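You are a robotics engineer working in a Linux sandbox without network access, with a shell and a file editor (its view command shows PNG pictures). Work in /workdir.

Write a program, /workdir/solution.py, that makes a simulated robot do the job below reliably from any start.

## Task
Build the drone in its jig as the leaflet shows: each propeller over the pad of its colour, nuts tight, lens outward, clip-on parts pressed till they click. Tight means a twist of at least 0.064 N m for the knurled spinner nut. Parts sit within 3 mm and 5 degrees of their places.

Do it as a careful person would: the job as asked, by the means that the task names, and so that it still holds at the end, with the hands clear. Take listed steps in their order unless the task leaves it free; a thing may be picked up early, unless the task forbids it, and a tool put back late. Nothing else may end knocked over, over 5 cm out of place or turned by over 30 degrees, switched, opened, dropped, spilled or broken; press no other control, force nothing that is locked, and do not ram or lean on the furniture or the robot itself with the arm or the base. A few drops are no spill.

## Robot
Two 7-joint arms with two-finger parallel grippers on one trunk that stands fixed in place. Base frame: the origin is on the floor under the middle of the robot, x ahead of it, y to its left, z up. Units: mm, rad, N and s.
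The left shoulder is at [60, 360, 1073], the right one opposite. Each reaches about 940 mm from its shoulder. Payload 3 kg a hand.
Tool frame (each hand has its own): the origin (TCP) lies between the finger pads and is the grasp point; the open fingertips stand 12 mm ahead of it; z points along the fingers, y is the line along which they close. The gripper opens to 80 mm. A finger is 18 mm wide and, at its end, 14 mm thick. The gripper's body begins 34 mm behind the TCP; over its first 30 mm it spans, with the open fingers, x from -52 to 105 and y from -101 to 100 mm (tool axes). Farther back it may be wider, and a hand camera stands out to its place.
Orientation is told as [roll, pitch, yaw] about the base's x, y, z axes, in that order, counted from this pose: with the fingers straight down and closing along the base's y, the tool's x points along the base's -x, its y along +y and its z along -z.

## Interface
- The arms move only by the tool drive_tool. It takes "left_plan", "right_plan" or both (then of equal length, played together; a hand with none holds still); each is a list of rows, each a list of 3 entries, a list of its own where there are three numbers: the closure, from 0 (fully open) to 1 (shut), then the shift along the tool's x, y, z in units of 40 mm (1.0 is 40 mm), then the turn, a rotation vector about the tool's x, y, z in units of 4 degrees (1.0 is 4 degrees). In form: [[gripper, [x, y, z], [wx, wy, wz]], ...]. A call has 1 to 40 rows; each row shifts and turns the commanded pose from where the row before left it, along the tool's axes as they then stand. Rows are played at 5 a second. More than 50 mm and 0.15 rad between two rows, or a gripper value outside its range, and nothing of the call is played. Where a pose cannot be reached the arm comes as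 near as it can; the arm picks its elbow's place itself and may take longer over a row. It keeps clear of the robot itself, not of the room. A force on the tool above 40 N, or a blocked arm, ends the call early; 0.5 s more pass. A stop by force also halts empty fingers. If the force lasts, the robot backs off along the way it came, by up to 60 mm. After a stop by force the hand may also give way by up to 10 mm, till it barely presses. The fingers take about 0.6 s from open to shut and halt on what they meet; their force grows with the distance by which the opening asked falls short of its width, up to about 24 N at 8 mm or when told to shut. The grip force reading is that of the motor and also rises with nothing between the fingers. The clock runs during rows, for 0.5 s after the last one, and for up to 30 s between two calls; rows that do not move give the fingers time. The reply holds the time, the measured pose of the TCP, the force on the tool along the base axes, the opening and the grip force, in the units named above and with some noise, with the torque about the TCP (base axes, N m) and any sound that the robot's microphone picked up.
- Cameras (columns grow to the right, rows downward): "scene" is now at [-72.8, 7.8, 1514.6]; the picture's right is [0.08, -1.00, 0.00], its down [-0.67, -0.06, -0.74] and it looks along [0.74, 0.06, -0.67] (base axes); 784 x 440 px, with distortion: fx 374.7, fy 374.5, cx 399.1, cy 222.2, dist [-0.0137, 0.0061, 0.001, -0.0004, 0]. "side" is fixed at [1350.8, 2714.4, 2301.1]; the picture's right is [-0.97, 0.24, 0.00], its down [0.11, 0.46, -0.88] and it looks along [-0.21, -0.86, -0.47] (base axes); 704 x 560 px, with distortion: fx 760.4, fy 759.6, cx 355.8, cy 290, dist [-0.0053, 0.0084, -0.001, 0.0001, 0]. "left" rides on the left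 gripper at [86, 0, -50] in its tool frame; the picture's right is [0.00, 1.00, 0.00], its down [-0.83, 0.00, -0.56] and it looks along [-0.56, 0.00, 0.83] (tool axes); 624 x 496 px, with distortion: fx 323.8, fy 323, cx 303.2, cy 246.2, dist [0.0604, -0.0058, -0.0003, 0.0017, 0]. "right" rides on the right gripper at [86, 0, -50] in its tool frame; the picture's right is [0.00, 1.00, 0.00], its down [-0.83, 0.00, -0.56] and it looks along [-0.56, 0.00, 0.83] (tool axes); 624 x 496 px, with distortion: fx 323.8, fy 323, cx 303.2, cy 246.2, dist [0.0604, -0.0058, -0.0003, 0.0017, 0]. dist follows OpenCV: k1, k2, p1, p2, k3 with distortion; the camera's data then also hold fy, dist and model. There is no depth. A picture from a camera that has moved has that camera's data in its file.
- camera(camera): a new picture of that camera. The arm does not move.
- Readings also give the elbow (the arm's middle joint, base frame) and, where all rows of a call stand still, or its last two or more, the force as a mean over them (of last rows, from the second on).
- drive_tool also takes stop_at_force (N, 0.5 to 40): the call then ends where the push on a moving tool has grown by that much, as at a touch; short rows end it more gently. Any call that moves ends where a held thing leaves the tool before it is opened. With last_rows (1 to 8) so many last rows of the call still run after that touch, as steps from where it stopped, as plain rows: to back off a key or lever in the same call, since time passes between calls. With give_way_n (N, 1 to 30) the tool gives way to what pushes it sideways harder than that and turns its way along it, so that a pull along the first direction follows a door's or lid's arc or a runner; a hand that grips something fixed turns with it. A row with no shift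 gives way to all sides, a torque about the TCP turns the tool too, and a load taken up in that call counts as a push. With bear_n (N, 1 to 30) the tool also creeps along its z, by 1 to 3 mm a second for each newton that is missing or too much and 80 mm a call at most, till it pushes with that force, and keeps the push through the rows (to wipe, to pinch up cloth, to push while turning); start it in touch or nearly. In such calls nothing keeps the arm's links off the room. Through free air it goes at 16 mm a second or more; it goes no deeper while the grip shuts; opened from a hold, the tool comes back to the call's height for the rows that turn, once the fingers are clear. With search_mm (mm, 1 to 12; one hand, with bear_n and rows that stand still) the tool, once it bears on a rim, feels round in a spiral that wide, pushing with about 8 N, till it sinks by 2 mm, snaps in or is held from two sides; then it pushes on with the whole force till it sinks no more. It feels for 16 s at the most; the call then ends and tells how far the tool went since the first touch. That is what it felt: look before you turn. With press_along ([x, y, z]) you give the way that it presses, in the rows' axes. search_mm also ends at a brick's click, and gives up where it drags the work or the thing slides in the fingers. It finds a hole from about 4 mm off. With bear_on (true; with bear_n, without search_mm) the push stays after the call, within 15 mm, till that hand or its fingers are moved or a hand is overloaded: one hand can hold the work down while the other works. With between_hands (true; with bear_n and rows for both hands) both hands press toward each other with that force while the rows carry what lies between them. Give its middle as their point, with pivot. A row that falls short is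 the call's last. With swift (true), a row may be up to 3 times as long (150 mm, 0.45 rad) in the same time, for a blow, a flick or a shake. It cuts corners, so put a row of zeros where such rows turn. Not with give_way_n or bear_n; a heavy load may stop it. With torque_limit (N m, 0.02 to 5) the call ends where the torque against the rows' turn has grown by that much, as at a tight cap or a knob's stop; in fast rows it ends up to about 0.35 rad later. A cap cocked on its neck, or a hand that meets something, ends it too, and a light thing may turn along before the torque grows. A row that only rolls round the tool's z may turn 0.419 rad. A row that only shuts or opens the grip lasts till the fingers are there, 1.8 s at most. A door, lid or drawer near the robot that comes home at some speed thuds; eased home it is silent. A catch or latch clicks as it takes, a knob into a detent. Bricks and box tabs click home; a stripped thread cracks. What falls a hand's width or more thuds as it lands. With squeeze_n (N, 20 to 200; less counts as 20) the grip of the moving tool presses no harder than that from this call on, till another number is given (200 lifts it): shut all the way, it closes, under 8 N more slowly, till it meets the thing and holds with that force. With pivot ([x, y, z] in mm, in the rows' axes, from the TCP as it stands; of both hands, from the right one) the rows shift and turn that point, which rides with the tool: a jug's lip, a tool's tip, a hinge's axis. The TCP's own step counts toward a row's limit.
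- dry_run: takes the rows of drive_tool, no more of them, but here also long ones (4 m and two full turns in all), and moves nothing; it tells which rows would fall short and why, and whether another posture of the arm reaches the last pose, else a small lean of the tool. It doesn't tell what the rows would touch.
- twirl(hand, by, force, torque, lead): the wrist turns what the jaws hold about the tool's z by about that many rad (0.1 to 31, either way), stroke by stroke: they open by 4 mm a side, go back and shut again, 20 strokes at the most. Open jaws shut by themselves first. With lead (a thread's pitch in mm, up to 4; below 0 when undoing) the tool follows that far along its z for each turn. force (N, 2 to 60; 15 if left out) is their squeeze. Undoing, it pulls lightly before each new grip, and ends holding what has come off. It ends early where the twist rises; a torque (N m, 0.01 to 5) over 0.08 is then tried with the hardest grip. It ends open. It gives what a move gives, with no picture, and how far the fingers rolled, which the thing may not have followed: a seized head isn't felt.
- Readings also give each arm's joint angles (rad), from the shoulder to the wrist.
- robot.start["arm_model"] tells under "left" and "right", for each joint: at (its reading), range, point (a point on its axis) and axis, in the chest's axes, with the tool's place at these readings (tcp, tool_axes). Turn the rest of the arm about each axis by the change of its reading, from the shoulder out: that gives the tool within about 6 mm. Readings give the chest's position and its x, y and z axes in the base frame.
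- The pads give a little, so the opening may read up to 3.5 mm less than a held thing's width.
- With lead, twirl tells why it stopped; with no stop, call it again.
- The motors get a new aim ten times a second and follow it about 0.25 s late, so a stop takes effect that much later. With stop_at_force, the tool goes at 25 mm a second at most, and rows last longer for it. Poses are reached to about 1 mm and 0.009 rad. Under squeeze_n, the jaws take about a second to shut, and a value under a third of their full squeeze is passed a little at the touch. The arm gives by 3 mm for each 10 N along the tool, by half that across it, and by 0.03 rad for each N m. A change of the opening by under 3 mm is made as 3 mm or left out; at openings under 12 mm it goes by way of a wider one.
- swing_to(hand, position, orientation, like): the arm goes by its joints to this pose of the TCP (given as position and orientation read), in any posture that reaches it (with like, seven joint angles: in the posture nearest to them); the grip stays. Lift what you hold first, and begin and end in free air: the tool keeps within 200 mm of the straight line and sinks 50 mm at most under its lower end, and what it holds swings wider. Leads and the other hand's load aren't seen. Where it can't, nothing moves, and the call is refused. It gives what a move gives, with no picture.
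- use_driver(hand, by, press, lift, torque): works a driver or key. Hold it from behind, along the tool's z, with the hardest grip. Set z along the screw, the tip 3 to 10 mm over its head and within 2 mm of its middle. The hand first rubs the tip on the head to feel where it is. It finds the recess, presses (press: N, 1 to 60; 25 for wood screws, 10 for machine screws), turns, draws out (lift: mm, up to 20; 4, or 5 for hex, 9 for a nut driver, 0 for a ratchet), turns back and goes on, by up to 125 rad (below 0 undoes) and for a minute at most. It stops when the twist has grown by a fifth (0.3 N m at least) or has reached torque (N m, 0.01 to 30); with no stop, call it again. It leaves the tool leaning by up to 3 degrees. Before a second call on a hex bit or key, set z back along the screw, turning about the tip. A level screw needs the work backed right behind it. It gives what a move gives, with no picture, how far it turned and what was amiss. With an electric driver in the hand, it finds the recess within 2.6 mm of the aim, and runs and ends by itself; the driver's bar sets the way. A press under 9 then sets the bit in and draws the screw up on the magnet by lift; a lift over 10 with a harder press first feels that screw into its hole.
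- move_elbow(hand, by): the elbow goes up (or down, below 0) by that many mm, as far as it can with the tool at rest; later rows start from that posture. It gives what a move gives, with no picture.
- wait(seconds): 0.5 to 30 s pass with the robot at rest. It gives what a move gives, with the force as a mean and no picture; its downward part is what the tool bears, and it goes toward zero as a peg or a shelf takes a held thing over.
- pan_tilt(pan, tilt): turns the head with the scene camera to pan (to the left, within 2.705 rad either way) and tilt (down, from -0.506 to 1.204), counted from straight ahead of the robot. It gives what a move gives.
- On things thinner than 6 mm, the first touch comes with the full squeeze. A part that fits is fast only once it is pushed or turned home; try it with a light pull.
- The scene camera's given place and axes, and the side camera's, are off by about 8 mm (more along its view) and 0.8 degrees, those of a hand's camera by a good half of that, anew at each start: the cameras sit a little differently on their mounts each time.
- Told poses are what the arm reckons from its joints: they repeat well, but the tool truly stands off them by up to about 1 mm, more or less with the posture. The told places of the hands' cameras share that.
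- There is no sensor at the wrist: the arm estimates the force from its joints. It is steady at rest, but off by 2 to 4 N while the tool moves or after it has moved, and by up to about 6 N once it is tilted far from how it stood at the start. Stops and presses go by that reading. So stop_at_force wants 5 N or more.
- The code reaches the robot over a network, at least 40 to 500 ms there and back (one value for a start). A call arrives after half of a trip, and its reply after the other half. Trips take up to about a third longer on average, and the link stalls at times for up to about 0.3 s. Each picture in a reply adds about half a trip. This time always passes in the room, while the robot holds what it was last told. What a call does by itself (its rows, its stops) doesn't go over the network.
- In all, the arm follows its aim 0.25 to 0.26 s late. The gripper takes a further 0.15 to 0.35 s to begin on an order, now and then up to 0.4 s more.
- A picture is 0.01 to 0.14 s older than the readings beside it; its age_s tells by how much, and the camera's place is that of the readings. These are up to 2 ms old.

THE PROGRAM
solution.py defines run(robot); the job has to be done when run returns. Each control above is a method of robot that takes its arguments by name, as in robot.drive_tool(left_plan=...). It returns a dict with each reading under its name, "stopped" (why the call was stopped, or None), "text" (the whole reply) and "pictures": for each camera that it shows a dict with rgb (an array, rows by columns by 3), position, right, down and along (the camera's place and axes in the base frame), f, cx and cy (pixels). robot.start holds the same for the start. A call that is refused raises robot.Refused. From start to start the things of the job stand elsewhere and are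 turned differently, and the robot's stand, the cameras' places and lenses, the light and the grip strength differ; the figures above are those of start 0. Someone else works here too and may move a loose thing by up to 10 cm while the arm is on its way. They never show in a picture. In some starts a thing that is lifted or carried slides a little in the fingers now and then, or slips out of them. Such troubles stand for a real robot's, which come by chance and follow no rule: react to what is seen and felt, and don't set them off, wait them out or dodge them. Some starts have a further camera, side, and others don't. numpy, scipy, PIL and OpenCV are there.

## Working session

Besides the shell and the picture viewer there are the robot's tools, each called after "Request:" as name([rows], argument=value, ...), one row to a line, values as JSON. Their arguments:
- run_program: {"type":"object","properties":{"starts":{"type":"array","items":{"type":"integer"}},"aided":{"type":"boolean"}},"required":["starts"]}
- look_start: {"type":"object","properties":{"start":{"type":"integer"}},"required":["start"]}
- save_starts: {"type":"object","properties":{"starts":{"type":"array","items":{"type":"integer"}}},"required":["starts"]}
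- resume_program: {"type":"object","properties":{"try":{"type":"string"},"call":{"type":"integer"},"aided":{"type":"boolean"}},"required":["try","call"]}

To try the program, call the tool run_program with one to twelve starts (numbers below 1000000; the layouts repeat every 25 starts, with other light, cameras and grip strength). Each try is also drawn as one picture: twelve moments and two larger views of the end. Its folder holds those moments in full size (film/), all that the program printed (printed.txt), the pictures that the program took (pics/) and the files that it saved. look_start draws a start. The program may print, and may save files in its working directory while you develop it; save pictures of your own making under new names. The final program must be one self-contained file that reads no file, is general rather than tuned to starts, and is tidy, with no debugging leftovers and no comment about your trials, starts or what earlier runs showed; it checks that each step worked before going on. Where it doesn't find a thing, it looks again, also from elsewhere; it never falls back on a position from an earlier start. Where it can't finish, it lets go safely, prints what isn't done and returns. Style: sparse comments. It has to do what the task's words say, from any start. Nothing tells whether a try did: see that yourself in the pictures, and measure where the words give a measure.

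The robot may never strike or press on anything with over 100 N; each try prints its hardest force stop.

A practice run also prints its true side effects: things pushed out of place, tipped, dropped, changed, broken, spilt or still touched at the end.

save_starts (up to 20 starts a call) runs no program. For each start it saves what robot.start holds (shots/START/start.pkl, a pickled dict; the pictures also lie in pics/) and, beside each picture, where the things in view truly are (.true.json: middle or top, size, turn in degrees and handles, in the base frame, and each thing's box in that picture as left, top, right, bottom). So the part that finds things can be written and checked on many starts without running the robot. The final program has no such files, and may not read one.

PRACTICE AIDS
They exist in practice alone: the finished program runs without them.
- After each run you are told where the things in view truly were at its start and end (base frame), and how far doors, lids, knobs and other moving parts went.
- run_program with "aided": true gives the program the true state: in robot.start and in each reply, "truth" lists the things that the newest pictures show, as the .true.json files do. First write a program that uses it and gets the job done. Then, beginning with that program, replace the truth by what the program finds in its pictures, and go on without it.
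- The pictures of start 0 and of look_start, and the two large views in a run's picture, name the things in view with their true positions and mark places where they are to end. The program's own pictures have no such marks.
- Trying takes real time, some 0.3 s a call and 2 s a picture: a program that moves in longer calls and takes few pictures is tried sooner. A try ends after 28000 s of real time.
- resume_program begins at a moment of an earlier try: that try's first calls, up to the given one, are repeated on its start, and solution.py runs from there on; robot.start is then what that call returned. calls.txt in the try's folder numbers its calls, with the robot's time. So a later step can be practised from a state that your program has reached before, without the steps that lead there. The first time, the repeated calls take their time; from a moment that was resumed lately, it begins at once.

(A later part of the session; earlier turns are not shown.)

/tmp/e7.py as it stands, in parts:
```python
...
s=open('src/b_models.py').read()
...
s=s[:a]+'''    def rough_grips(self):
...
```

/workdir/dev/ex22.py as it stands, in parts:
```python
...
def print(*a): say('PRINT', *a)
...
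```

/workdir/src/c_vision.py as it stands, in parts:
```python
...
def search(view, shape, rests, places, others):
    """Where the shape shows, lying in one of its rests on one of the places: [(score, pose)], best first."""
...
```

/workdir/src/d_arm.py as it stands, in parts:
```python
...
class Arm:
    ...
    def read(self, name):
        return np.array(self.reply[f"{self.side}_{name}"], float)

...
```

Request:
run_program(starts=[50,51,53,55,57,59,61,63,65,67,70,73])

```text
start 50: the program ran to its end; ended at 2565 s after 743 calls; force stops 0; side effects: none; picture: runs/024_start50/film.png
truly, at the start (base frame, mm): motor middle [673.0, -139.0, 757.0], turned -83.0 degrees; propeller middle [626.0, 396.0, 760.0], turned -98.0 degrees; motor middle [680.0, -203.0, 757.0], turned -83.0 degrees; propeller middle [696.0, 386.0, 760.0], turned -98.0 degrees; motor middle [737.0, -131.0, 757.0], turned -83.0 degrees; propeller middle [765.0, 377.0, 760.0], turned -98.0 degrees; motor middle [745.0, -196.0, 757.0], turned -83.0 degrees; propeller middle [834.0, 367.0, 760.0], turned -98.0 degrees; power board middle [812.0, -122.0, 752.0], turned -83.0 degrees; flight board middle [820.0, -197.0, 752.0], turned -83.0 degrees; knurled spinner nut middle [613.0, 294.0, 758.0], turned -98.0 degrees; knurled spinner nut middle [682.0, 285.0, 758.0], turned -98.0 degrees; knurled spinner nut middle [751.0, 276.0, 758.0], turned -98.0 degrees; knurled spinner nut middle [821.0, 266.0, 758.0], turned -98.0 degrees; nose camera middle [689.0, -273.0, 758.0], turned -83.0 degrees; canopy middle [896.0, -115.0, 767.0], turned -83.0 degrees
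truly, at the end (base frame, mm): motor middle [855.0, 156.0, 791.0], turned -103.0 degrees; propeller middle [626.0, 396.0, 760.0], turned -98.0 degrees; motor middle [680.0, -203.0, 757.0], turned -83.0 degrees; propeller middle [696.0, 386.0, 760.0], turned -98.0 degrees; motor middle [737.0, -131.0, 757.0], turned -83.0 degrees; propeller middle [765.0, 377.0, 760.0], turned -98.0 degrees; motor middle [611.0, 63.0, 751.0], turned -89.0 degrees; propeller middle [834.0, 367.0, 760.0], turned -98.0 degrees; flight board middle [755.0, 62.0, 794.0], turned -90.0 degrees; knurled spinner nut middle [613.0, 294.0, 758.0], turned -98.0 degrees; knurled spinner nut middle [682.0, 285.0, 758.0], turned -98.0 degrees; knurled spinner nut middle [751.0, 276.0, 758.0], turned -98.0 degrees; knurled spinner nut middle [821.0, 266.0, 758.0], turned -98.0 degrees; nose camera middle [700.0, 62.0, 793.0], turned -90.0 degrees; canopy middle [857.0, -41.0, 792.0], turned -14.0 degrees; flight battery middle [820.0, 62.0, 797.0], turned -90.0 degrees
failed ['canopy', 'far right motor']

start 51: the program ran to its end; ended at 1225 s after 447 calls; force stops 0; side effects: none; picture: runs/024_start51/film.png
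truly, at the start (base frame, mm): motor middle [687.0, -115.0, 757.0], turned -92.0 degrees; propeller middle [601.0, 400.0, 760.0], turned -88.0 degrees; motor middle [685.0, -180.0, 757.0], turned -92.0 degrees; propeller middle [671.0, 402.0, 760.0], turned -88.0 degrees; motor middle [752.0, -117.0, 757.0], turned -92.0 degrees; propeller middle [741.0, 405.0, 760.0], turned -88.0 degrees; motor middle [750.0, -182.0, 757.0], turned -92.0 degrees; propeller middle [811.0, 408.0, 760.0], turned -88.0 degrees; power board middle [827.0, -119.0, 752.0], turned -92.0 degrees; flight board middle [825.0, -194.0, 752.0], turned -92.0 degrees; knurled spinner nut middle [605.0, 298.0, 758.0], turned -88.0 degrees; knurled spinner nut middle [675.0, 301.0, 758.0], turned -88.0 degrees; knurled spinner nut middle [745.0, 303.0, 758.0], turned -88.0 degrees; knurled spinner nut middle [815.0, 306.0, 758.0], turned -88.0 degrees; nose camera middle [684.0, -250.0, 758.0], turned -92.0 degrees; canopy middle [912.0, -124.0, 767.0], turned -92.0 degrees
truly, at the end (base frame, mm): motor middle [687.0, -115.0, 757.0], turned -92.0 degrees; propeller middle [601.0, 400.0, 760.0], turned -88.0 degrees; motor middle [685.0, -180.0, 757.0], turned -92.0 degrees; propeller middle [671.0, 402.0, 760.0], turned -88.0 degrees; motor middle [752.0, -117.0, 757.0], turned -92.0 degrees; propeller middle [741.0, 405.0, 760.0], turned -88.0 degrees; motor middle [750.0, -182.0, 757.0], turned -92.0 degrees; propeller middle [811.0, 408.0, 760.0], turned -88.0 degrees; power board middle [754.0, 62.0, 786.0], turned -90.0 degrees; flight board middle [825.0, -66.0, 761.0], turned -80.0 degrees; knurled spinner nut middle [605.0, 298.0, 758.0], turned -88.0 degrees; knurled spinner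 nut middle [675.0, 301.0, 758.0], turned -88.0 degrees; knurled spinner nut middle [745.0, 303.0, 758.0], turned -88.0 degrees; knurled spinner nut middle [815.0, 306.0, 758.0], turned -88.0 degrees; nose camera middle [690.0, -108.0, 777.0], turned -90.0 degrees; canopy middle [912.0, -124.0, 767.0], turned -92.0 degrees
failed ['flight board', 'nose camera']

start 53: the program ran to its end; ended at 1384 s after 656 calls; force stops 0; side effects: none; picture: runs/024_start53/film.png
truly, at the start (base frame, mm): motor middle [657.0, -110.0, 757.0], turned -94.0 degrees; propeller middle [639.0, 359.0, 760.0], turned -81.0 degrees; motor middle [652.0, -175.0, 757.0], turned -94.0 degrees; propeller middle [708.0, 370.0, 760.0], turned -81.0 degrees; motor middle [722.0, -115.0, 757.0], turned -94.0 degrees; propeller middle [777.0, 381.0, 760.0], turned -81.0 degrees; motor middle [717.0, -180.0, 757.0], turned -94.0 degrees; propeller middle [846.0, 392.0, 760.0], turned -81.0 degrees; power board middle [796.0, -121.0, 752.0], turned -94.0 degrees; flight board middle [791.0, -196.0, 752.0], turned -94.0 degrees; knurled spinner nut middle [655.0, 258.0, 758.0], turned -81.0 degrees; knurled spinner nut middle [724.0, 269.0, 758.0], turned -81.0 degrees; knurled spinner nut middle [793.0, 280.0, 758.0], turned -81.0 degrees; knurled spinner nut middle [862.0, 292.0, 758.0], turned -81.0 degrees; nose camera middle [647.0, -245.0, 758.0], turned -94.0 degrees; canopy middle [881.0, -130.0, 767.0], turned -94.0 degrees
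truly, at the end (base frame, mm): motor middle [825.0, -36.0, 755.0], turned 12.0 degrees; propeller middle [855.0, -32.0, 805.0], turned 150.0 degrees; motor middle [855.0, 157.0, 791.0], turned -115.0 degrees; propeller middle [686.0, -32.0, 805.0], turned 170.0 degrees; motor middle [685.0, -32.0, 791.0], turned -74.0 degrees; propeller middle [855.0, 157.0, 805.0], turned 170.0 degrees; motor middle [855.0, -32.0, 791.0], turned 135.0 degrees; propeller middle [685.0, 158.0, 786.0], turned -170.0 degrees; knurled spinner nut middle [655.0, 258.0, 758.0], turned -81.0 degrees; knurled spinner nut middle [724.0, 269.0, 758.0], turned -81.0 degrees; knurled spinner nut middle [793.0, 281.0, 758.0], turned -81.0 degrees; knurled spinner nut middle [863.0, 292.0, 758.0], turned -81.0 degrees; nose camera middle [699.0, 63.0, 793.0], turned -90.0 degrees; canopy middle [754.0, 63.0, 802.0], turned -90.0 degrees; flight battery middle [820.0, 63.0, 796.0], turned -90.0 degrees; position puck middle [727.0, -253.0, 754.0], turned -94.0 degrees
failed ['near left motor', 'near left propeller']

start 55: the program ran to its end; ended at 1905 s after 813 calls; force stops 0; side effects: none; picture: runs/024_start55/film.png
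truly, at the start (base frame, mm): motor middle [651.0, -131.0, 757.0], turned -96.0 degrees; propeller middle [637.0, 399.0, 760.0], turned -102.0 degrees; motor middle [644.0, -196.0, 757.0], turned -96.0 degrees; propeller middle [706.0, 384.0, 760.0], turned -102.0 degrees; motor middle [715.0, -138.0, 757.0], turned -96.0 degrees; propeller middle [774.0, 369.0, 760.0], turned -102.0 degrees; motor middle [708.0, -203.0, 757.0], turned -96.0 degrees; propeller middle [842.0, 354.0, 760.0], turned -102.0 degrees; power board middle [790.0, -146.0, 752.0], turned -96.0 degrees; flight board middle [782.0, -221.0, 752.0], turned -96.0 degrees; knurled spinner nut middle [615.0, 300.0, 758.0], turned -102.0 degrees; knurled spinner nut middle [684.0, 285.0, 758.0], turned -102.0 degrees; knurled spinner nut middle [752.0, 270.0, 758.0], turned -102.0 degrees; knurled spinner nut middle [820.0, 255.0, 758.0], turned -102.0 degrees; nose camera middle [636.0, -265.0, 758.0], turned -96.0 degrees; canopy middle [874.0, -159.0, 767.0], turned -96.0 degrees
truly, at the end (base frame, mm): motor middle [855.0, -33.0, 791.0], turned -1.0 degrees; propeller middle [855.0, -32.0, 805.0], turned 150.0 degrees; motor middle [855.0, 157.0, 791.0], turned -66.0 degrees; propeller middle [728.0, 212.0, 747.0], turned -67.0 degrees; motor middle [685.0, 158.0, 791.0], turned -67.0 degrees; propeller middle [854.0, 158.0, 805.0], turned -170.0 degrees; motor middle [685.0, -32.0, 791.0], turned 67.0 degrees; propeller middle [684.0, 157.0, 805.0], turned 150.0 degrees; knurled spinner nut middle [855.0, -32.0, 826.0], turned -152.0 degrees; knurled spinner nut middle [547.0, 255.0, 750.0], turned 44.0 degrees; knurled spinner nut middle [855.0, 158.0, 826.0], turned -142.0 degrees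; knurled spinner nut middle [685.0, -32.0, 826.0], turned 172.0 degrees; nose camera middle [699.0, 63.0, 793.0], turned -90.0 degrees; canopy middle [754.0, 63.0, 802.0], turned -90.0 degrees; flight battery middle [820.0, 63.0, 796.0], turned -90.0 degrees; position puck middle [715.0, -276.0, 754.0], turned -96.0 degrees
failed ['near right propeller', 'near left nut']

start 57: the program ran to its end; ended at 1827 s after 851 calls; force stops 0; side effects: none; picture: runs/024_start57/film.png
truly, at the start (base frame, mm): motor middle [610.0, -148.0, 757.0], turned -88.0 degrees; propeller middle [643.0, 334.0, 760.0], turned -87.0 degrees; motor middle [613.0, -213.0, 757.0], turned -88.0 degrees; propeller middle [712.0, 337.0, 760.0], turned -87.0 degrees; motor middle [675.0, -145.0, 757.0], turned -88.0 degrees; propeller middle [782.0, 340.0, 760.0], turned -87.0 degrees; motor middle [678.0, -210.0, 757.0], turned -88.0 degrees; propeller middle [852.0, 343.0, 760.0], turned -87.0 degrees; power board middle [750.0, -142.0, 752.0], turned -88.0 degrees; flight board middle [753.0, -217.0, 752.0], turned -88.0 degrees; knurled spinner nut middle [647.0, 232.0, 758.0], turned -87.0 degrees; knurled spinner nut middle [717.0, 235.0, 758.0], turned -87.0 degrees; knurled spinner nut middle [787.0, 238.0, 758.0], turned -87.0 degrees; knurled spinner nut middle [857.0, 241.0, 758.0], turned -87.0 degrees; nose camera middle [616.0, -283.0, 758.0], turned -88.0 degrees; canopy middle [835.0, -141.0, 767.0], turned -88.0 degrees
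truly, at the end (base frame, mm): motor middle [686.0, -33.0, 791.0], turned -77.0 degrees; propeller middle [855.0, -33.0, 805.0], turned 150.0 degrees; motor middle [856.0, 157.0, 791.0], turned -58.0 degrees; propeller middle [686.0, -33.0, 805.0], turned -90.0 degrees; motor middle [666.0, -32.0, 755.0], turned -20.0 degrees; propeller middle [855.0, 157.0, 805.0], turned -170.0 degrees; motor middle [855.0, -33.0, 791.0], turned -28.0 degrees; propeller middle [685.0, 157.0, 786.0], turned 160.0 degrees; knurled spinner nut middle [647.0, 232.0, 758.0], turned -87.0 degrees; knurled spinner nut middle [717.0, 235.0, 758.0], turned -87.0 degrees; knurled spinner nut middle [787.0, 238.0, 758.0], turned -87.0 degrees; knurled spinner nut middle [857.0, 241.0, 758.0], turned -87.0 degrees; nose camera middle [699.0, 62.0, 793.0], turned -90.0 degrees; canopy middle [754.0, 62.0, 802.0], turned -90.0 degrees; flight battery middle [820.0, 62.0, 796.0], turned -90.0 degrees; position puck middle [696.0, -281.0, 754.0], turned -88.0 degrees
failed ['near left motor', 'near left propeller']

start 59: the program ran to its end; ended at 2439 s after 1116 calls; force stops 0; side effects: none; picture: runs/024_start59/film.png
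truly, at the start (base frame, mm): motor middle [679.0, -130.0, 757.0], turned -97.0 degrees; propeller middle [618.0, 331.0, 760.0], turned -84.0 degrees; motor middle [671.0, -195.0, 757.0], turned -97.0 degrees; propeller middle [687.0, 338.0, 760.0], turned -84.0 degrees; motor middle [743.0, -139.0, 757.0], turned -97.0 degrees; propeller middle [757.0, 345.0, 760.0], turned -84.0 degrees; motor middle [735.0, -203.0, 757.0], turned -97.0 degrees; propeller middle [827.0, 352.0, 760.0], turned -84.0 degrees; power board middle [818.0, -148.0, 752.0], turned -97.0 degrees; flight board middle [808.0, -223.0, 752.0], turned -97.0 degrees; knurled spinner nut middle [628.0, 230.0, 758.0], turned -84.0 degrees; knurled spinner nut middle [697.0, 237.0, 758.0], turned -84.0 degrees; knurled spinner nut middle [767.0, 244.0, 758.0], turned -84.0 degrees; knurled spinner nut middle [837.0, 251.0, 758.0], turned -84.0 degrees; nose camera middle [662.0, -264.0, 758.0], turned -97.0 degrees; canopy middle [902.0, -162.0, 767.0], turned -97.0 degrees
truly, at the end (base frame, mm): motor middle [855.0, 157.0, 791.0], turned -18.0 degrees; propeller middle [854.0, -32.0, 786.0], turned 105.0 degrees; motor middle [813.0, -59.0, 751.0], turned -52.0 degrees; propeller middle [561.0, 148.0, 750.0], turned -21.0 degrees; motor middle [684.0, -33.0, 791.0], turned -32.0 degrees; propeller middle [855.0, 157.0, 805.0], turned -170.0 degrees; motor middle [685.0, 157.0, 791.0], turned -67.0 degrees; propeller middle [834.0, 351.0, 760.0], turned -82.0 degrees; knurled spinner nut middle [634.0, 230.0, 758.0], turned -87.0 degrees; knurled spinner nut middle [703.0, 237.0, 758.0], turned -86.0 degrees; knurled spinner nut middle [773.0, 243.0, 758.0], turned -85.0 degrees; knurled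 spinner nut middle [843.0, 250.0, 758.0], turned -86.0 degrees; nose camera middle [699.0, 63.0, 793.0], turned -90.0 degrees; canopy middle [754.0, 63.0, 802.0], turned -90.0 degrees; flight battery middle [819.0, 63.0, 797.0], turned -90.0 degrees; position puck middle [741.0, -276.0, 754.0], turned -97.0 degrees
failed ['far right motor', 'near right propeller']

start 61: the program ran to its end; ended at 3235 s after 1229 calls; force stops 0; side effects: none; picture: runs/024_start61/film.png
truly, at the start (base frame, mm): motor middle [693.0, -151.0, 757.0], turned -88.0 degrees; propeller middle [616.0, 393.0, 760.0], turned -87.0 degrees; motor middle [696.0, -216.0, 757.0], turned -88.0 degrees; propeller middle [686.0, 396.0, 760.0], turned -87.0 degrees; motor middle [758.0, -148.0, 757.0], turned -88.0 degrees; propeller middle [756.0, 400.0, 760.0], turned -87.0 degrees; motor middle [761.0, -213.0, 757.0], turned -88.0 degrees; propeller middle [826.0, 403.0, 760.0], turned -87.0 degrees; power board middle [833.0, -145.0, 752.0], turned -88.0 degrees; flight board middle [836.0, -220.0, 752.0], turned -88.0 degrees; knurled spinner nut middle [621.0, 291.0, 758.0], turned -87.0 degrees; knurled spinner nut middle [691.0, 295.0, 758.0], turned -87.0 degrees; knurled spinner nut middle [761.0, 298.0, 758.0], turned -87.0 degrees; knurled spinner nut middle [831.0, 302.0, 758.0], turned -87.0 degrees; nose camera middle [699.0, -285.0, 758.0], turned -88.0 degrees; canopy middle [918.0, -145.0, 767.0], turned -88.0 degrees
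truly, at the end (base frame, mm): motor middle [855.0, 157.0, 791.0], turned -58.0 degrees; propeller middle [855.0, -33.0, 805.0], turned 149.0 degrees; motor middle [686.0, 157.0, 791.0], turned -72.0 degrees; propeller middle [685.0, -33.0, 805.0], turned 69.0 degrees; motor middle [855.0, -33.0, 791.0], turned -38.0 degrees; propeller middle [855.0, 157.0, 805.0], turned 150.0 degrees; motor middle [685.0, -33.0, 791.0], turned -68.0 degrees; propeller middle [685.0, 158.0, 805.0], turned -75.0 degrees; knurled spinner nut middle [855.0, -33.0, 826.0], turned -109.0 degrees; knurled spinner nut middle [175.0, 79.0, 54.0], turned -99.0 degrees; knurled spinner nut middle [855.0, 157.0, 826.0], turned 144.0 degrees; knurled spinner nut middle [685.0, -33.0, 821.0], turned -131.0 degrees; nose camera middle [699.0, 62.0, 793.0], turned -90.0 degrees; canopy middle [754.0, 62.0, 802.0], turned -90.0 degrees; flight battery middle [820.0, 62.0, 796.0], turned -90.0 degrees; position puck middle [754.0, 62.0, 821.0], turned -48.0 degrees
failed ['near left nut']

start 63: the program ran to its end; ended at 3442 s after 1209 calls; force stops 0; side effects: wdr nut0 on the floor; picture: runs/024_start63/film.png
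truly, at the start (base frame, mm): motor middle [589.0, -106.0, 757.0], turned -89.0 degrees; propeller middle [656.0, 380.0, 760.0], turned -106.0 degrees; motor middle [589.0, -171.0, 757.0], turned -89.0 degrees; propeller middle [723.0, 361.0, 760.0], turned -106.0 degrees; motor middle [654.0, -106.0, 757.0], turned -89.0 degrees; propeller middle [790.0, 342.0, 760.0], turned -106.0 degrees; motor middle [654.0, -171.0, 757.0], turned -89.0 degrees; propeller middle [858.0, 323.0, 760.0], turned -106.0 degrees; power board middle [729.0, -105.0, 752.0], turned -89.0 degrees; flight board middle [730.0, -180.0, 752.0], turned -89.0 degrees; knurled spinner nut middle [628.0, 282.0, 758.0], turned -106.0 degrees; knurled spinner nut middle [695.0, 263.0, 758.0], turned -106.0 degrees; knurled spinner nut middle [762.0, 244.0, 758.0], turned -106.0 degrees; knurled spinner nut middle [830.0, 225.0, 758.0], turned -106.0 degrees; nose camera middle [590.0, -241.0, 758.0], turned -89.0 degrees; canopy middle [814.0, -107.0, 767.0], turned -89.0 degrees
truly, at the end (base frame, mm): motor middle [856.0, -33.0, 791.0], turned -91.0 degrees; propeller middle [856.0, -33.0, 805.0], turned 149.0 degrees; motor middle [855.0, 156.0, 791.0], turned -22.0 degrees; propeller middle [685.0, -33.0, 805.0], turned -91.0 degrees; motor middle [686.0, 157.0, 791.0], turned -123.0 degrees; propeller middle [856.0, 156.0, 805.0], turned -160.0 degrees; motor middle [685.0, -33.0, 791.0], turned -80.0 degrees; propeller middle [686.0, 157.0, 805.0], turned 160.0 degrees; knurled spinner nut middle [856.0, 157.0, 826.0], turned 145.0 degrees; knurled spinner nut middle [855.0, -33.0, 826.0], turned -38.0 degrees; knurled spinner nut middle [685.0, -33.0, 821.0], turned 114.0 degrees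; nose camera middle [700.0, 62.0, 793.0], turned -90.0 degrees; canopy middle [755.0, 62.0, 802.0], turned -90.0 degrees; flight battery middle [820.0, 62.0, 796.0], turned -90.0 degrees; position puck middle [755.0, 62.0, 821.0], turned -49.0 degrees; tail aerial middle [868.0, 62.0, 815.0], turned 146.0 degrees
failed ['near left nut']

start 65: the program ran to its end; ended at 2396 s after 1184 calls; force stops 0; side effects: none; picture: runs/024_start65/film.png
truly, at the start (base frame, mm): motor middle [588.0, -148.0, 757.0], turned -89.0 degrees; propeller middle [667.0, 371.0, 760.0], turned -82.0 degrees; motor middle [589.0, -213.0, 757.0], turned -89.0 degrees; propeller middle [736.0, 380.0, 760.0], turned -82.0 degrees; motor middle [653.0, -147.0, 757.0], turned -89.0 degrees; propeller middle [806.0, 389.0, 760.0], turned -82.0 degrees; motor middle [654.0, -212.0, 757.0], turned -89.0 degrees; propeller middle [875.0, 399.0, 760.0], turned -82.0 degrees; power board middle [728.0, -146.0, 752.0], turned -89.0 degrees; flight board middle [729.0, -221.0, 752.0], turned -89.0 degrees; knurled spinner nut middle [681.0, 269.0, 758.0], turned -82.0 degrees; knurled spinner nut middle [750.0, 279.0, 758.0], turned -82.0 degrees; knurled spinner nut middle [819.0, 288.0, 758.0], turned -82.0 degrees; knurled spinner nut middle [889.0, 298.0, 758.0], turned -82.0 degrees; nose camera middle [590.0, -283.0, 758.0], turned -89.0 degrees; canopy middle [813.0, -148.0, 767.0], turned -89.0 degrees
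truly, at the end (base frame, mm): motor middle [681.0, -9.0, 758.0], turned -23.0 degrees; propeller middle [667.0, 371.0, 760.0], turned -82.0 degrees; motor middle [855.0, 157.0, 791.0], turned -59.0 degrees; propeller middle [736.0, 380.0, 760.0], turned -82.0 degrees; motor middle [855.0, -33.0, 791.0], turned -95.0 degrees; propeller middle [806.0, 389.0, 760.0], turned -82.0 degrees; motor middle [685.0, -33.0, 791.0], turned -69.0 degrees; propeller middle [875.0, 399.0, 760.0], turned -82.0 degrees; knurled spinner nut middle [681.0, 269.0, 758.0], turned -82.0 degrees; knurled spinner nut middle [750.0, 279.0, 758.0], turned -82.0 degrees; knurled spinner nut middle [819.0, 288.0, 758.0], turned -82.0 degrees; knurled spinner nut middle [889.0, 298.0, 758.0], turned -82.0 degrees; nose camera middle [611.0, 61.0, 751.0], turned -99.0 degrees; canopy middle [754.0, 62.0, 802.0], turned -90.0 degrees; flight battery middle [820.0, 62.0, 796.0], turned -90.0 degrees; position puck middle [669.0, -284.0, 754.0], turned -89.0 degrees
failed ['nose camera', 'near left motor']

start 67: the program ran to its end; ended at 2762 s after 1330 calls; force stops 0; side effects: none; picture: runs/024_start67/film.png
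truly, at the start (base frame, mm): motor middle [651.0, -149.0, 757.0], turned -85.0 degrees; propeller middle [627.0, 380.0, 760.0], turned -84.0 degrees; motor middle [657.0, -213.0, 757.0], turned -85.0 degrees; propeller middle [696.0, 388.0, 760.0], turned -84.0 degrees; motor middle [716.0, -143.0, 757.0], turned -85.0 degrees; propeller middle [766.0, 396.0, 760.0], turned -84.0 degrees; motor middle [722.0, -208.0, 757.0], turned -85.0 degrees; propeller middle [835.0, 404.0, 760.0], turned -84.0 degrees; power board middle [791.0, -136.0, 752.0], turned -85.0 degrees; flight board middle [797.0, -211.0, 752.0], turned -85.0 degrees; knurled spinner nut middle [638.0, 279.0, 758.0], turned -84.0 degrees; knurled spinner nut middle [708.0, 287.0, 758.0], turned -84.0 degrees; knurled spinner nut middle [777.0, 295.0, 758.0], turned -84.0 degrees; knurled spinner nut middle [847.0, 302.0, 758.0], turned -84.0 degrees; nose camera middle [663.0, -283.0, 758.0], turned -85.0 degrees; canopy middle [876.0, -132.0, 767.0], turned -85.0 degrees
truly, at the end (base frame, mm): motor middle [856.0, -33.0, 791.0], turned 16.0 degrees; propeller middle [856.0, -32.0, 805.0], turned 150.0 degrees; motor middle [856.0, 157.0, 791.0], turned -55.0 degrees; propeller middle [686.0, -33.0, 805.0], turned -90.0 degrees; motor middle [686.0, 157.0, 791.0], turned -76.0 degrees; propeller middle [855.0, 157.0, 805.0], turned 150.0 degrees; motor middle [686.0, -33.0, 791.0], turned 15.0 degrees; propeller middle [686.0, 157.0, 805.0], turned -51.0 degrees; knurled spinner nut middle [855.0, -33.0, 826.0], turned -37.0 degrees; knurled spinner nut middle [685.0, -33.0, 821.0], turned -123.0 degrees; knurled spinner nut middle [686.0, 157.0, 821.0], turned 84.0 degrees; knurled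 spinner nut middle [856.0, 157.0, 826.0], turned -123.0 degrees; nose camera middle [594.0, 116.0, 751.0], turned -81.0 degrees; canopy middle [755.0, 62.0, 802.0], turned -89.0 degrees; flight battery middle [821.0, 62.0, 796.0], turned -90.0 degrees; tail aerial middle [868.0, 62.0, 815.0], turned -41.0 degrees
failed ['nose camera', 'puck']

start 70: the program ran to its end; ended at 2374 s after 908 calls; force stops 0; side effects: none; picture: runs/024_start70/film.png
truly, at the start (base frame, mm): motor middle [655.0, -101.0, 757.0], turned -100.0 degrees; propeller middle [655.0, 335.0, 760.0], turned -86.0 degrees; motor middle [644.0, -166.0, 757.0], turned -100.0 degrees; propeller middle [724.0, 340.0, 760.0], turned -86.0 degrees; motor middle [719.0, -113.0, 757.0], turned -100.0 degrees; propeller middle [794.0, 344.0, 760.0], turned -86.0 degrees; motor middle [708.0, -177.0, 757.0], turned -100.0 degrees; propeller middle [864.0, 349.0, 760.0], turned -86.0 degrees; power board middle [793.0, -125.0, 752.0], turned -100.0 degrees; flight board middle [780.0, -199.0, 752.0], turned -100.0 degrees; knurled spinner nut middle [661.0, 234.0, 758.0], turned -86.0 degrees; knurled spinner nut middle [731.0, 238.0, 758.0], turned -86.0 degrees; knurled spinner nut middle [801.0, 242.0, 758.0], turned -86.0 degrees; knurled spinner nut middle [871.0, 247.0, 758.0], turned -86.0 degrees; nose camera middle [632.0, -235.0, 758.0], turned -100.0 degrees; canopy middle [876.0, -143.0, 767.0], turned -100.0 degrees
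truly, at the end (base frame, mm): motor middle [685.0, -32.0, 791.0], turned -93.0 degrees; propeller middle [855.0, -32.0, 805.0], turned 40.0 degrees; motor middle [855.0, 158.0, 791.0], turned -100.0 degrees; propeller middle [685.0, -32.0, 805.0], turned -150.0 degrees; motor middle [686.0, 158.0, 791.0], turned -166.0 degrees; propeller middle [856.0, 158.0, 805.0], turned -170.0 degrees; motor middle [856.0, -32.0, 791.0], turned 141.0 degrees; propeller middle [686.0, 158.0, 805.0], turned -20.0 degrees; power board middle [754.0, 63.0, 786.0], turned -90.0 degrees; flight board middle [754.0, 63.0, 794.0], turned -90.0 degrees; knurled spinner nut middle [592.0, 110.0, 752.0], turned -159.0 degrees; knurled spinner nut middle [565.0, 58.0, 752.0], turned 15.0 degrees; knurled spinner nut middle [855.0, 158.0, 826.0], turned -175.0 degrees; knurled spinner nut middle [855.0, -32.0, 826.0], turned -45.0 degrees; nose camera middle [699.0, 63.0, 793.0], turned -90.0 degrees; canopy middle [928.0, -99.0, 765.0], turned -89.0 degrees
failed ['canopy', 'near right nut']

start 73: the program ran to its end; ended at 1935 s after 821 calls; force stops 1, the hardest at 48 N; side effects: none; picture: runs/024_start73/film.png
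truly, at the start (base frame, mm): motor middle [654.0, -125.0, 757.0], turned -87.0 degrees; propeller middle [611.0, 398.0, 760.0], turned -86.0 degrees; motor middle [657.0, -190.0, 757.0], turned -87.0 degrees; propeller middle [680.0, 403.0, 760.0], turned -86.0 degrees; motor middle [718.0, -121.0, 757.0], turned -87.0 degrees; propeller middle [750.0, 408.0, 760.0], turned -86.0 degrees; motor middle [722.0, -186.0, 757.0], turned -87.0 degrees; propeller middle [820.0, 414.0, 760.0], turned -86.0 degrees; power board middle [793.0, -117.0, 752.0], turned -87.0 degrees; flight board middle [797.0, -192.0, 752.0], turned -87.0 degrees; knurled spinner nut middle [618.0, 296.0, 758.0], turned -86.0 degrees; knurled spinner nut middle [688.0, 301.0, 758.0], turned -86.0 degrees; knurled spinner nut middle [758.0, 307.0, 758.0], turned -86.0 degrees; knurled spinner nut middle [828.0, 312.0, 758.0], turned -86.0 degrees; nose camera middle [661.0, -260.0, 758.0], turned -87.0 degrees; canopy middle [878.0, -116.0, 767.0], turned -87.0 degrees
truly, at the end (base frame, mm): motor middle [684.0, -32.0, 791.0], turned -94.0 degrees; propeller middle [855.0, -33.0, 805.0], turned 150.0 degrees; motor middle [855.0, 157.0, 791.0], turned -58.0 degrees; propeller middle [684.0, -32.0, 805.0], turned -120.0 degrees; motor middle [685.0, 157.0, 791.0], turned -58.0 degrees; propeller middle [855.0, 157.0, 805.0], turned 170.0 degrees; motor middle [855.0, -33.0, 791.0], turned -164.0 degrees; propeller middle [685.0, 158.0, 805.0], turned 150.0 degrees; power board middle [754.0, 62.0, 786.0], turned -91.0 degrees; flight board middle [754.0, 62.0, 794.0], turned -90.0 degrees; knurled spinner nut middle [601.0, 65.0, 752.0], turned 138.0 degrees; knurled spinner nut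 middle [684.0, -32.0, 826.0], turned -117.0 degrees; knurled spinner nut middle [854.0, -33.0, 826.0], turned 165.0 degrees; knurled spinner nut middle [855.0, 157.0, 826.0], turned -96.0 degrees; nose camera middle [699.0, 63.0, 793.0], turned -90.0 degrees; canopy middle [949.0, -39.0, 761.0], turned -96.0 degrees
failed ['canopy', 'near left nut']
```

```bash
cd /workdir; cat > dev/drops.py <<'E'
import glob,re,sys,collections
tot=bad=0
for f in sorted(glob.glob(f'/workdir/runs/{sys.argv[1]}_start*/log.txt')):
    text=open(f).read(); out=[]
    for part in re.split(r'(?m)^(?=\[ *\d+ +\d+\] == )',text)[1:]:
        name=re.search(r'== (.*) real',part)[1].replace('install ',''); d=re.search(r'\[ *(\d+) +\d+\] +DROPPED .*?(spin)? row (\d+) of \d+ \[(.*)\]',part)
        fail='FAILED' in part
        if d or fail:
            t=re.findall(r'(?m)^\[ *\d+ +(\d+)\]',part); tot+=bool(d); bad+=bool(d) and fail
            why=collections.Counter(m[:46] for m in re.findall(r'PRINT (.*)\.',part) if 'practice' not in m)
            if fail or len(sys.argv)>2: print(f.split('/')[-2][-7:],name.ljust(21),*( [d[1],'S' if d[2] else '-','r'+d[3],[round(float(x)) for x in d[4].split()]] if d else ['nodrop']),'FAIL' if fail else 'ok',int(t[-1])-int(t[0]),dict(why))
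print(tot,bad)
E
python3 dev/drops.py 024
```

```text
start50 canopy                111 - r5 [23, -51, 109] FAIL 1261 {'the canopy is out of reach': 4}
start50 far right motor       nodrop FAIL 471 {'the far right motor does not go on': 5}
start51 flight board          71 S r7 [12, -127, 74] FAIL 502 {'no flight board is to be seen': 4}
start51 nose camera           254 - r6 [-71, -104, 71] FAIL 581 {'no nose camera is to be seen': 4}
start53 near left motor       nodrop FAIL 145 {'the motor is out of reach': 5}
start53 near left propeller   nodrop FAIL 308 {'the near left propeller is not on its seat': 5}
start55 near right propeller  411 S r8 [-73, 146, 87] FAIL 586 {'no teal propeller is to be seen': 4}
start55 near left nut         nodrop FAIL 143 {'the nut is out of reach': 5}
start57 near left motor       nodrop FAIL 556 {'no motor is to be seen': 5}
start57 near left propeller   nodrop FAIL 706 {'the near left propeller is not on its seat': 5}
start59 far right motor       369 - r7 [16, -154, 72] FAIL 444 {'the motor is not where it was': 4}
start59 near right propeller  890 S r2 [-82, 273, 88] FAIL 674 {'no teal propeller is to be seen': 4}
start61 near left nut         nodrop FAIL 986 {'no nut is to be seen': 5}
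start63 near left nut         688 S r3 [-162, 0, 88] FAIL 694 {'the nut is out of reach': 3, 'no nut is to be seen': 1}
start65 nose camera           86 S r2 [-177, -345, 88] FAIL 1311 {'the nose camera is out of reach': 4}
start65 near left motor       nodrop FAIL 535 {'no motor is to be seen': 5}
start67 nose camera           104 - r7 [-78, -103, 71] FAIL 954 {'the fingers shut to 0 mm on the nose camera': 1, 'the nose camera is out of reach': 3}
start67 puck                  1307 - r9 [-19, -34, 72] FAIL 80 {'the puck is out of reach': 4}
start70 canopy                131 S r2 [98, -210, 121] FAIL 129 {'the canopy is out of reach': 4}
start70 near right nut        nodrop FAIL 606 {'the nut is out of reach': 5}
start73 canopy                93 S r2 [98, -180, 121] FAIL 167 {'the canopy is out of reach': 4}
start73 near left nut         512 S r8 [-110, 66, 88] FAIL 975 {'the nut is out of reach': 4}
69 13
```

```bash
cd /workdir && python3 - <<'E'
import glob,re
for f in sorted(glob.glob('runs/02[0-4]_start*/log.txt')):
    L=open(f).read().split('\n')
    for i,l in enumerate(L):
        if 'PRINT' in l and ('left the tool' in l or 'slipped' in l):
            k=max(n for n in range(i) if ' take ' in L[n]); tk=re.search(r'take (.*?) (left|right) cost.*? w([\d.]+) \[(.*?)\]',L[k]); p=[float(x) for x in tk[4].split()]
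            rec=next((x for x in L[i:i+3] if 'RECOVER' in x),''); m=re.search(r"'%s', array\(\[(.*?)\]"%tk[2],rec); h=[float(x) for x in m[1].split(',')] if m else [0,0,0]
            sec=next((x for x in L[i:i+14] if 'second' in x),''); s=re.search(r'second (.*?) ([\d.]+) \[(.*?)\].*tilt (.*)',sec)
            print(f[5:16],tk[1][:18].ljust(18),'from',[round(p[0]-770),round(p[1]-62)],re.search(r'row \d+|$',l)[0],'hand',[round(h[0]-770),round(h[1]-62),round(h[2]-782)],'->',s and (s[1][-9:] if '(' in s[1] else 'up',s[2],[round(float(x)) for x in s[3].split()],s[4]))
E
```

```text
020_start13 battery            from [44, -246] row 3 hand [54, -245, 20] -> None
021_start17 teal propeller     from [-5, 334] row 5 hand [6, 308, 72] -> None
021_start19 canopy             from [58, -182] row 5 hand [40, -141, 72] -> ("nopy', 1)", '0.24', [84, -319, -39], '5.6')
021_start20 orange propeller   from [94, 286] row 3 hand [94, 286, 12] -> ('up', '0.69', [94, 287, -26], '0.0')
022_start27 motor              from [-72, -186] row 3 hand [-72, -186, 6] -> ('up', '0.54', [-71, -187, -34], '0.0')
022_start27 motor              from [-71, -186] row 3 hand [-71, -186, 7] -> ('up', '0.52', [-72, -186, -34], '0.0')
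022_start28 orange propeller   from [-131, 297] row 3 hand [-131, 295, 12] -> ('up', '0.75', [-132, 296, -26], '0.0')
022_start29 canopy             from [54, -223] row 4 hand [47, -205, 59] -> ('up', '0.75', [64, -216, -33], '0.0')
022_start29 motor              from [-172, -285] row 11 hand [-33, -79, 72] -> (', 180, 0)', '0.32', [-166, -159, -39], '0.0')
022_start29 motor              from [-108, -221] row 3 hand [-107, -219, 7] -> ('up', '0.58', [-106, -221, -34], '0.0')
022_start29 puck               from [-92, -356] row 7 hand [-66, -232, 73] -> ('up', '0.67', [-82, -276, -35], '0.0')
022_start33 antenna            from [72, -337] row 6 hand [22, -264, 120] -> ('up', '0.44', [58, -312, -34], '0.0')
023_start39 motor              from [-115, -266] row 9 hand [36, -134, 53] -> ("', 90, 0)", '0.41', [-25, -116, -39], '0.0')
023_start39 motor              from [-177, 57] row 3 hand [-178, 57, 72] -> ('up', '0.53', [-171, 45, -39], '0.0')
023_start40 motor              from [-117, -209] row 7 hand [-103, -79, 73] -> ('up', '0.48', [-149, -155, -39], '0.0')
024_start67 flight board       from [40, -278] row 8 hand [10, -135, 59] -> ('up', '0.7', [126, -297, -33], '0.0')
```

```bash
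cd /workdir && cat > dev/seg.sh <<'E'
#!/bin/bash
# seg.sh START FROMCALL N
awk -v c=$2 '{n=substr($0,2,4)+0} n>=c' /workdir/runs/${RUN:-024}_start$1/log.txt | grep 'take \|PRINT\|second\|set aside\|DROPPED\|GONE\|lower F\|took\|==' | sed -E 's/ W[0-9]+ b[0-9]+ r-?[0-9]+ s[0-9]+//g; s/([0-9]\.[0-9])[0-9]+ \[/\1 [/; s/^\[ *([0-9]+) +[0-9]+\] */\1 /' | tr -s ' ' | cut -c1-140 | head -$3
E
chmod +x dev/seg.sh; for a in "65 86 16" "67 104 22" "73 512 14"; do echo "-- $a"; dev/seg.sh $a; done; echo; grep -n 'DROPPED nut' runs/024_start{55,61,70}/log.txt | cut -c1-130; grep -n 'DROPPED motor' runs/024_start{53,57,65}/log.txt | cut -c1-130
```

```text
-- 65 86 16
86 DROPPED nose camera spin row 2 of 17 [-177.47 -344.59 87.54]
86 PRINT practice drop.
92 second ('nose camera', 90, -90) 0.4 [-141.67 -240.75 -33.72] yaw 156 tilt 0.0
92 take ('nose camera', 90, -90) right cost 98.2 w25.9 [ 628.72 -179.43 747.34] az-92 t0 -> az-67 t0
99 took w 20.2 grip 36.2
107 set aside az-67 t0
111 second ('nose camera', 90, -90) 0.5 [-163.81 2.35 -39.25] yaw -156 tilt 0.0
111 take ('nose camera', 90, -90) right cost 96.9 w33.0 [606.39 63.65 741.81] az-21 t10 -> az-45 t10
118 took w 31.9 grip 35.4
125 set aside az-45 t11
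129 second ('nose camera', 90, -90) 0.4 [-201.66 4.13 -38.89] yaw -179 tilt 0.0
129 take ('nose camera', 90, -90) left cost 94.3 w33.0 [568.53 65.4 742.17] az-44 t0 -> az-45 t0
137 took w 26.8 grip 35.6
144 set aside az-45 t0
149 second ('nose camera', 90, -90) 0.4 [-160.14 0.69 -39.3 ] yaw -166 tilt 0.0
149 take ('nose camera', 90, -90) left cost 97.0 w33.0 [610.06 61.99 741.76] az-31 t0 -> az-45 t0
-- 67 104 22
104 DROPPED nose camera row 7 of 16 [ -77.91 -103.37 71.31]
104 PRINT practice drop.
112 second ('nose camera', 62, 97) 0.4 [ -81.2 -174.09 -39.3 ] yaw -94 tilt 0.0
112 take motor right cost 8.0 w27.3 [ 716.13 -143.28 748.26] az-20 t0 -> az180 t0
119 took w 25.4 grip 30.7
128 set aside az180 t0
128 take ('nose camera', 62, 97) right cost 48.8 w32.2 [ 688.66 -112.12 742.09] az63 t30 -> az60 t17
134 PRINT the fingers shut to 0 mm on the nose camera.
140 second ('nose camera', 90, 90) 0.3 [ -79.84 -148.2 -39.01] yaw 148 tilt 0.0
144 second ('nose camera', 90, 90) 0.5 [ -76.4 -150.76 -38.77] yaw -33 tilt 0.0
144 take ('nose camera', 90, 90) left cost 101.5 w20.5 [693.49 -88.79 742.62] az-123 t0 -> az90 t0
152 took w 20.2 grip 31.6
159 set aside az89 t0
163 second ('nose camera', 90, 90) 0.4 [-177.22 49.82 -39.3 ] yaw 179 tilt 0.0
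163 take ('nose camera', 90, 90) right cost 99.6 w27.5 [592.78 111.85 742.09] az-46 t20 -> az-45 t20
171 took w 27.0 grip 31.0
178 set aside az-45 t19
183 second ('nose camera', 90, 90) 0.5 [-176.52 51.45 -39.3 ] yaw -180 tilt 0.0
183 take ('nose camera', 90, 90) right cost 99.6 w27.5 [593.48 113.48 742.09] az-45 t20 -> az-45 t20
191 took w 27.0 grip 31.1
199 set aside az-45 t19
204 second ('nose camera', 90, 90) 0.5 [-176.49 50.17 -39.3 ] yaw 180 tilt 0.0
-- 73 512 14
512 DROPPED ('nut', 90, 0) spin row 8 of 20 [-109.6 66.16 87.94]
512 PRINT practice drop.
518 second ('nut', 90, 0) 0.3 [-125.42 31.84 -39.06] yaw 59 tilt 0.0
520 second ('nut', 51, -28) 0.0 [ -0.64 98.95 -39.3 ] yaw -4 tilt 0.0
522 second nut 0.4 [-59.56 84.74 -22.45] yaw 0 tilt 0.0
522 PRINT the nut is out of reach.
527 second nut 0.1 [ 48.06 85.51 -26.62] yaw 0 tilt 0.0
530 second ('nut', 31, -134) 0.1 [-70.44 -83.79 -39.3 ] yaw 134 tilt 0.0
533 second nut 0.0 [ -5.75 100.25 -37.91] yaw 0 tilt 0.0
535 second ('nut', 90, 0) 0.2 [-125.53 31.68 -39.3 ] yaw 49 tilt 0.0
541 second ('nut', 90, 0) 0.3 [-125.28 31.76 -39.3 ] yaw 58 tilt 0.0
545 second nut 0.1 [ 1.36 103.02 -39.25] yaw 0 tilt 0.0
547 second ('nut', 90, 0) 0.1 [-58.71 77.93 -28. ] yaw 76 tilt 0.0
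551 second ('nut', 90, 0) 0.0 [-74.89 64.11 -4.58] yaw 122 tilt 0.0

runs/024_start55/log.txt:354:[ 707   1542]   DROPPED nut  row 3 of 14 [-86.09 117.33  72.03]
runs/024_start61/log.txt:235:[ 472    808]   DROPPED nut spin row 8 of 14 [-85.94  49.2   87.24]
runs/024_start70/log.txt:258:[ 491   1009]   DROPPED nut  row 6 of 38 [-75.01 158.49  72.25]
runs/024_start70/log.txt:322:[ 633   1422]   DROPPED nut  row 9 of 42 [ -9.01 110.55  71.79]
runs/024_start53/log.txt:142:[ 314    662]   DROPPED motor spin row 7 of 16 [-105.32 -143.08   86.93]
runs/024_start57/log.txt:95:[ 200    336]   DROPPED motor  row 8 of 16 [  34.03 -125.09   72.34]
runs/024_start65/log.txt:381:[ 857   1647]   DROPPED motor spin row 4 of 16 [-104.97 -190.68   85.21]
runs/024_start65/log.txt:409:[ 911   1741]   DROPPED motor  row 5 of 10 [-84.38 -94.67  71.94]
```

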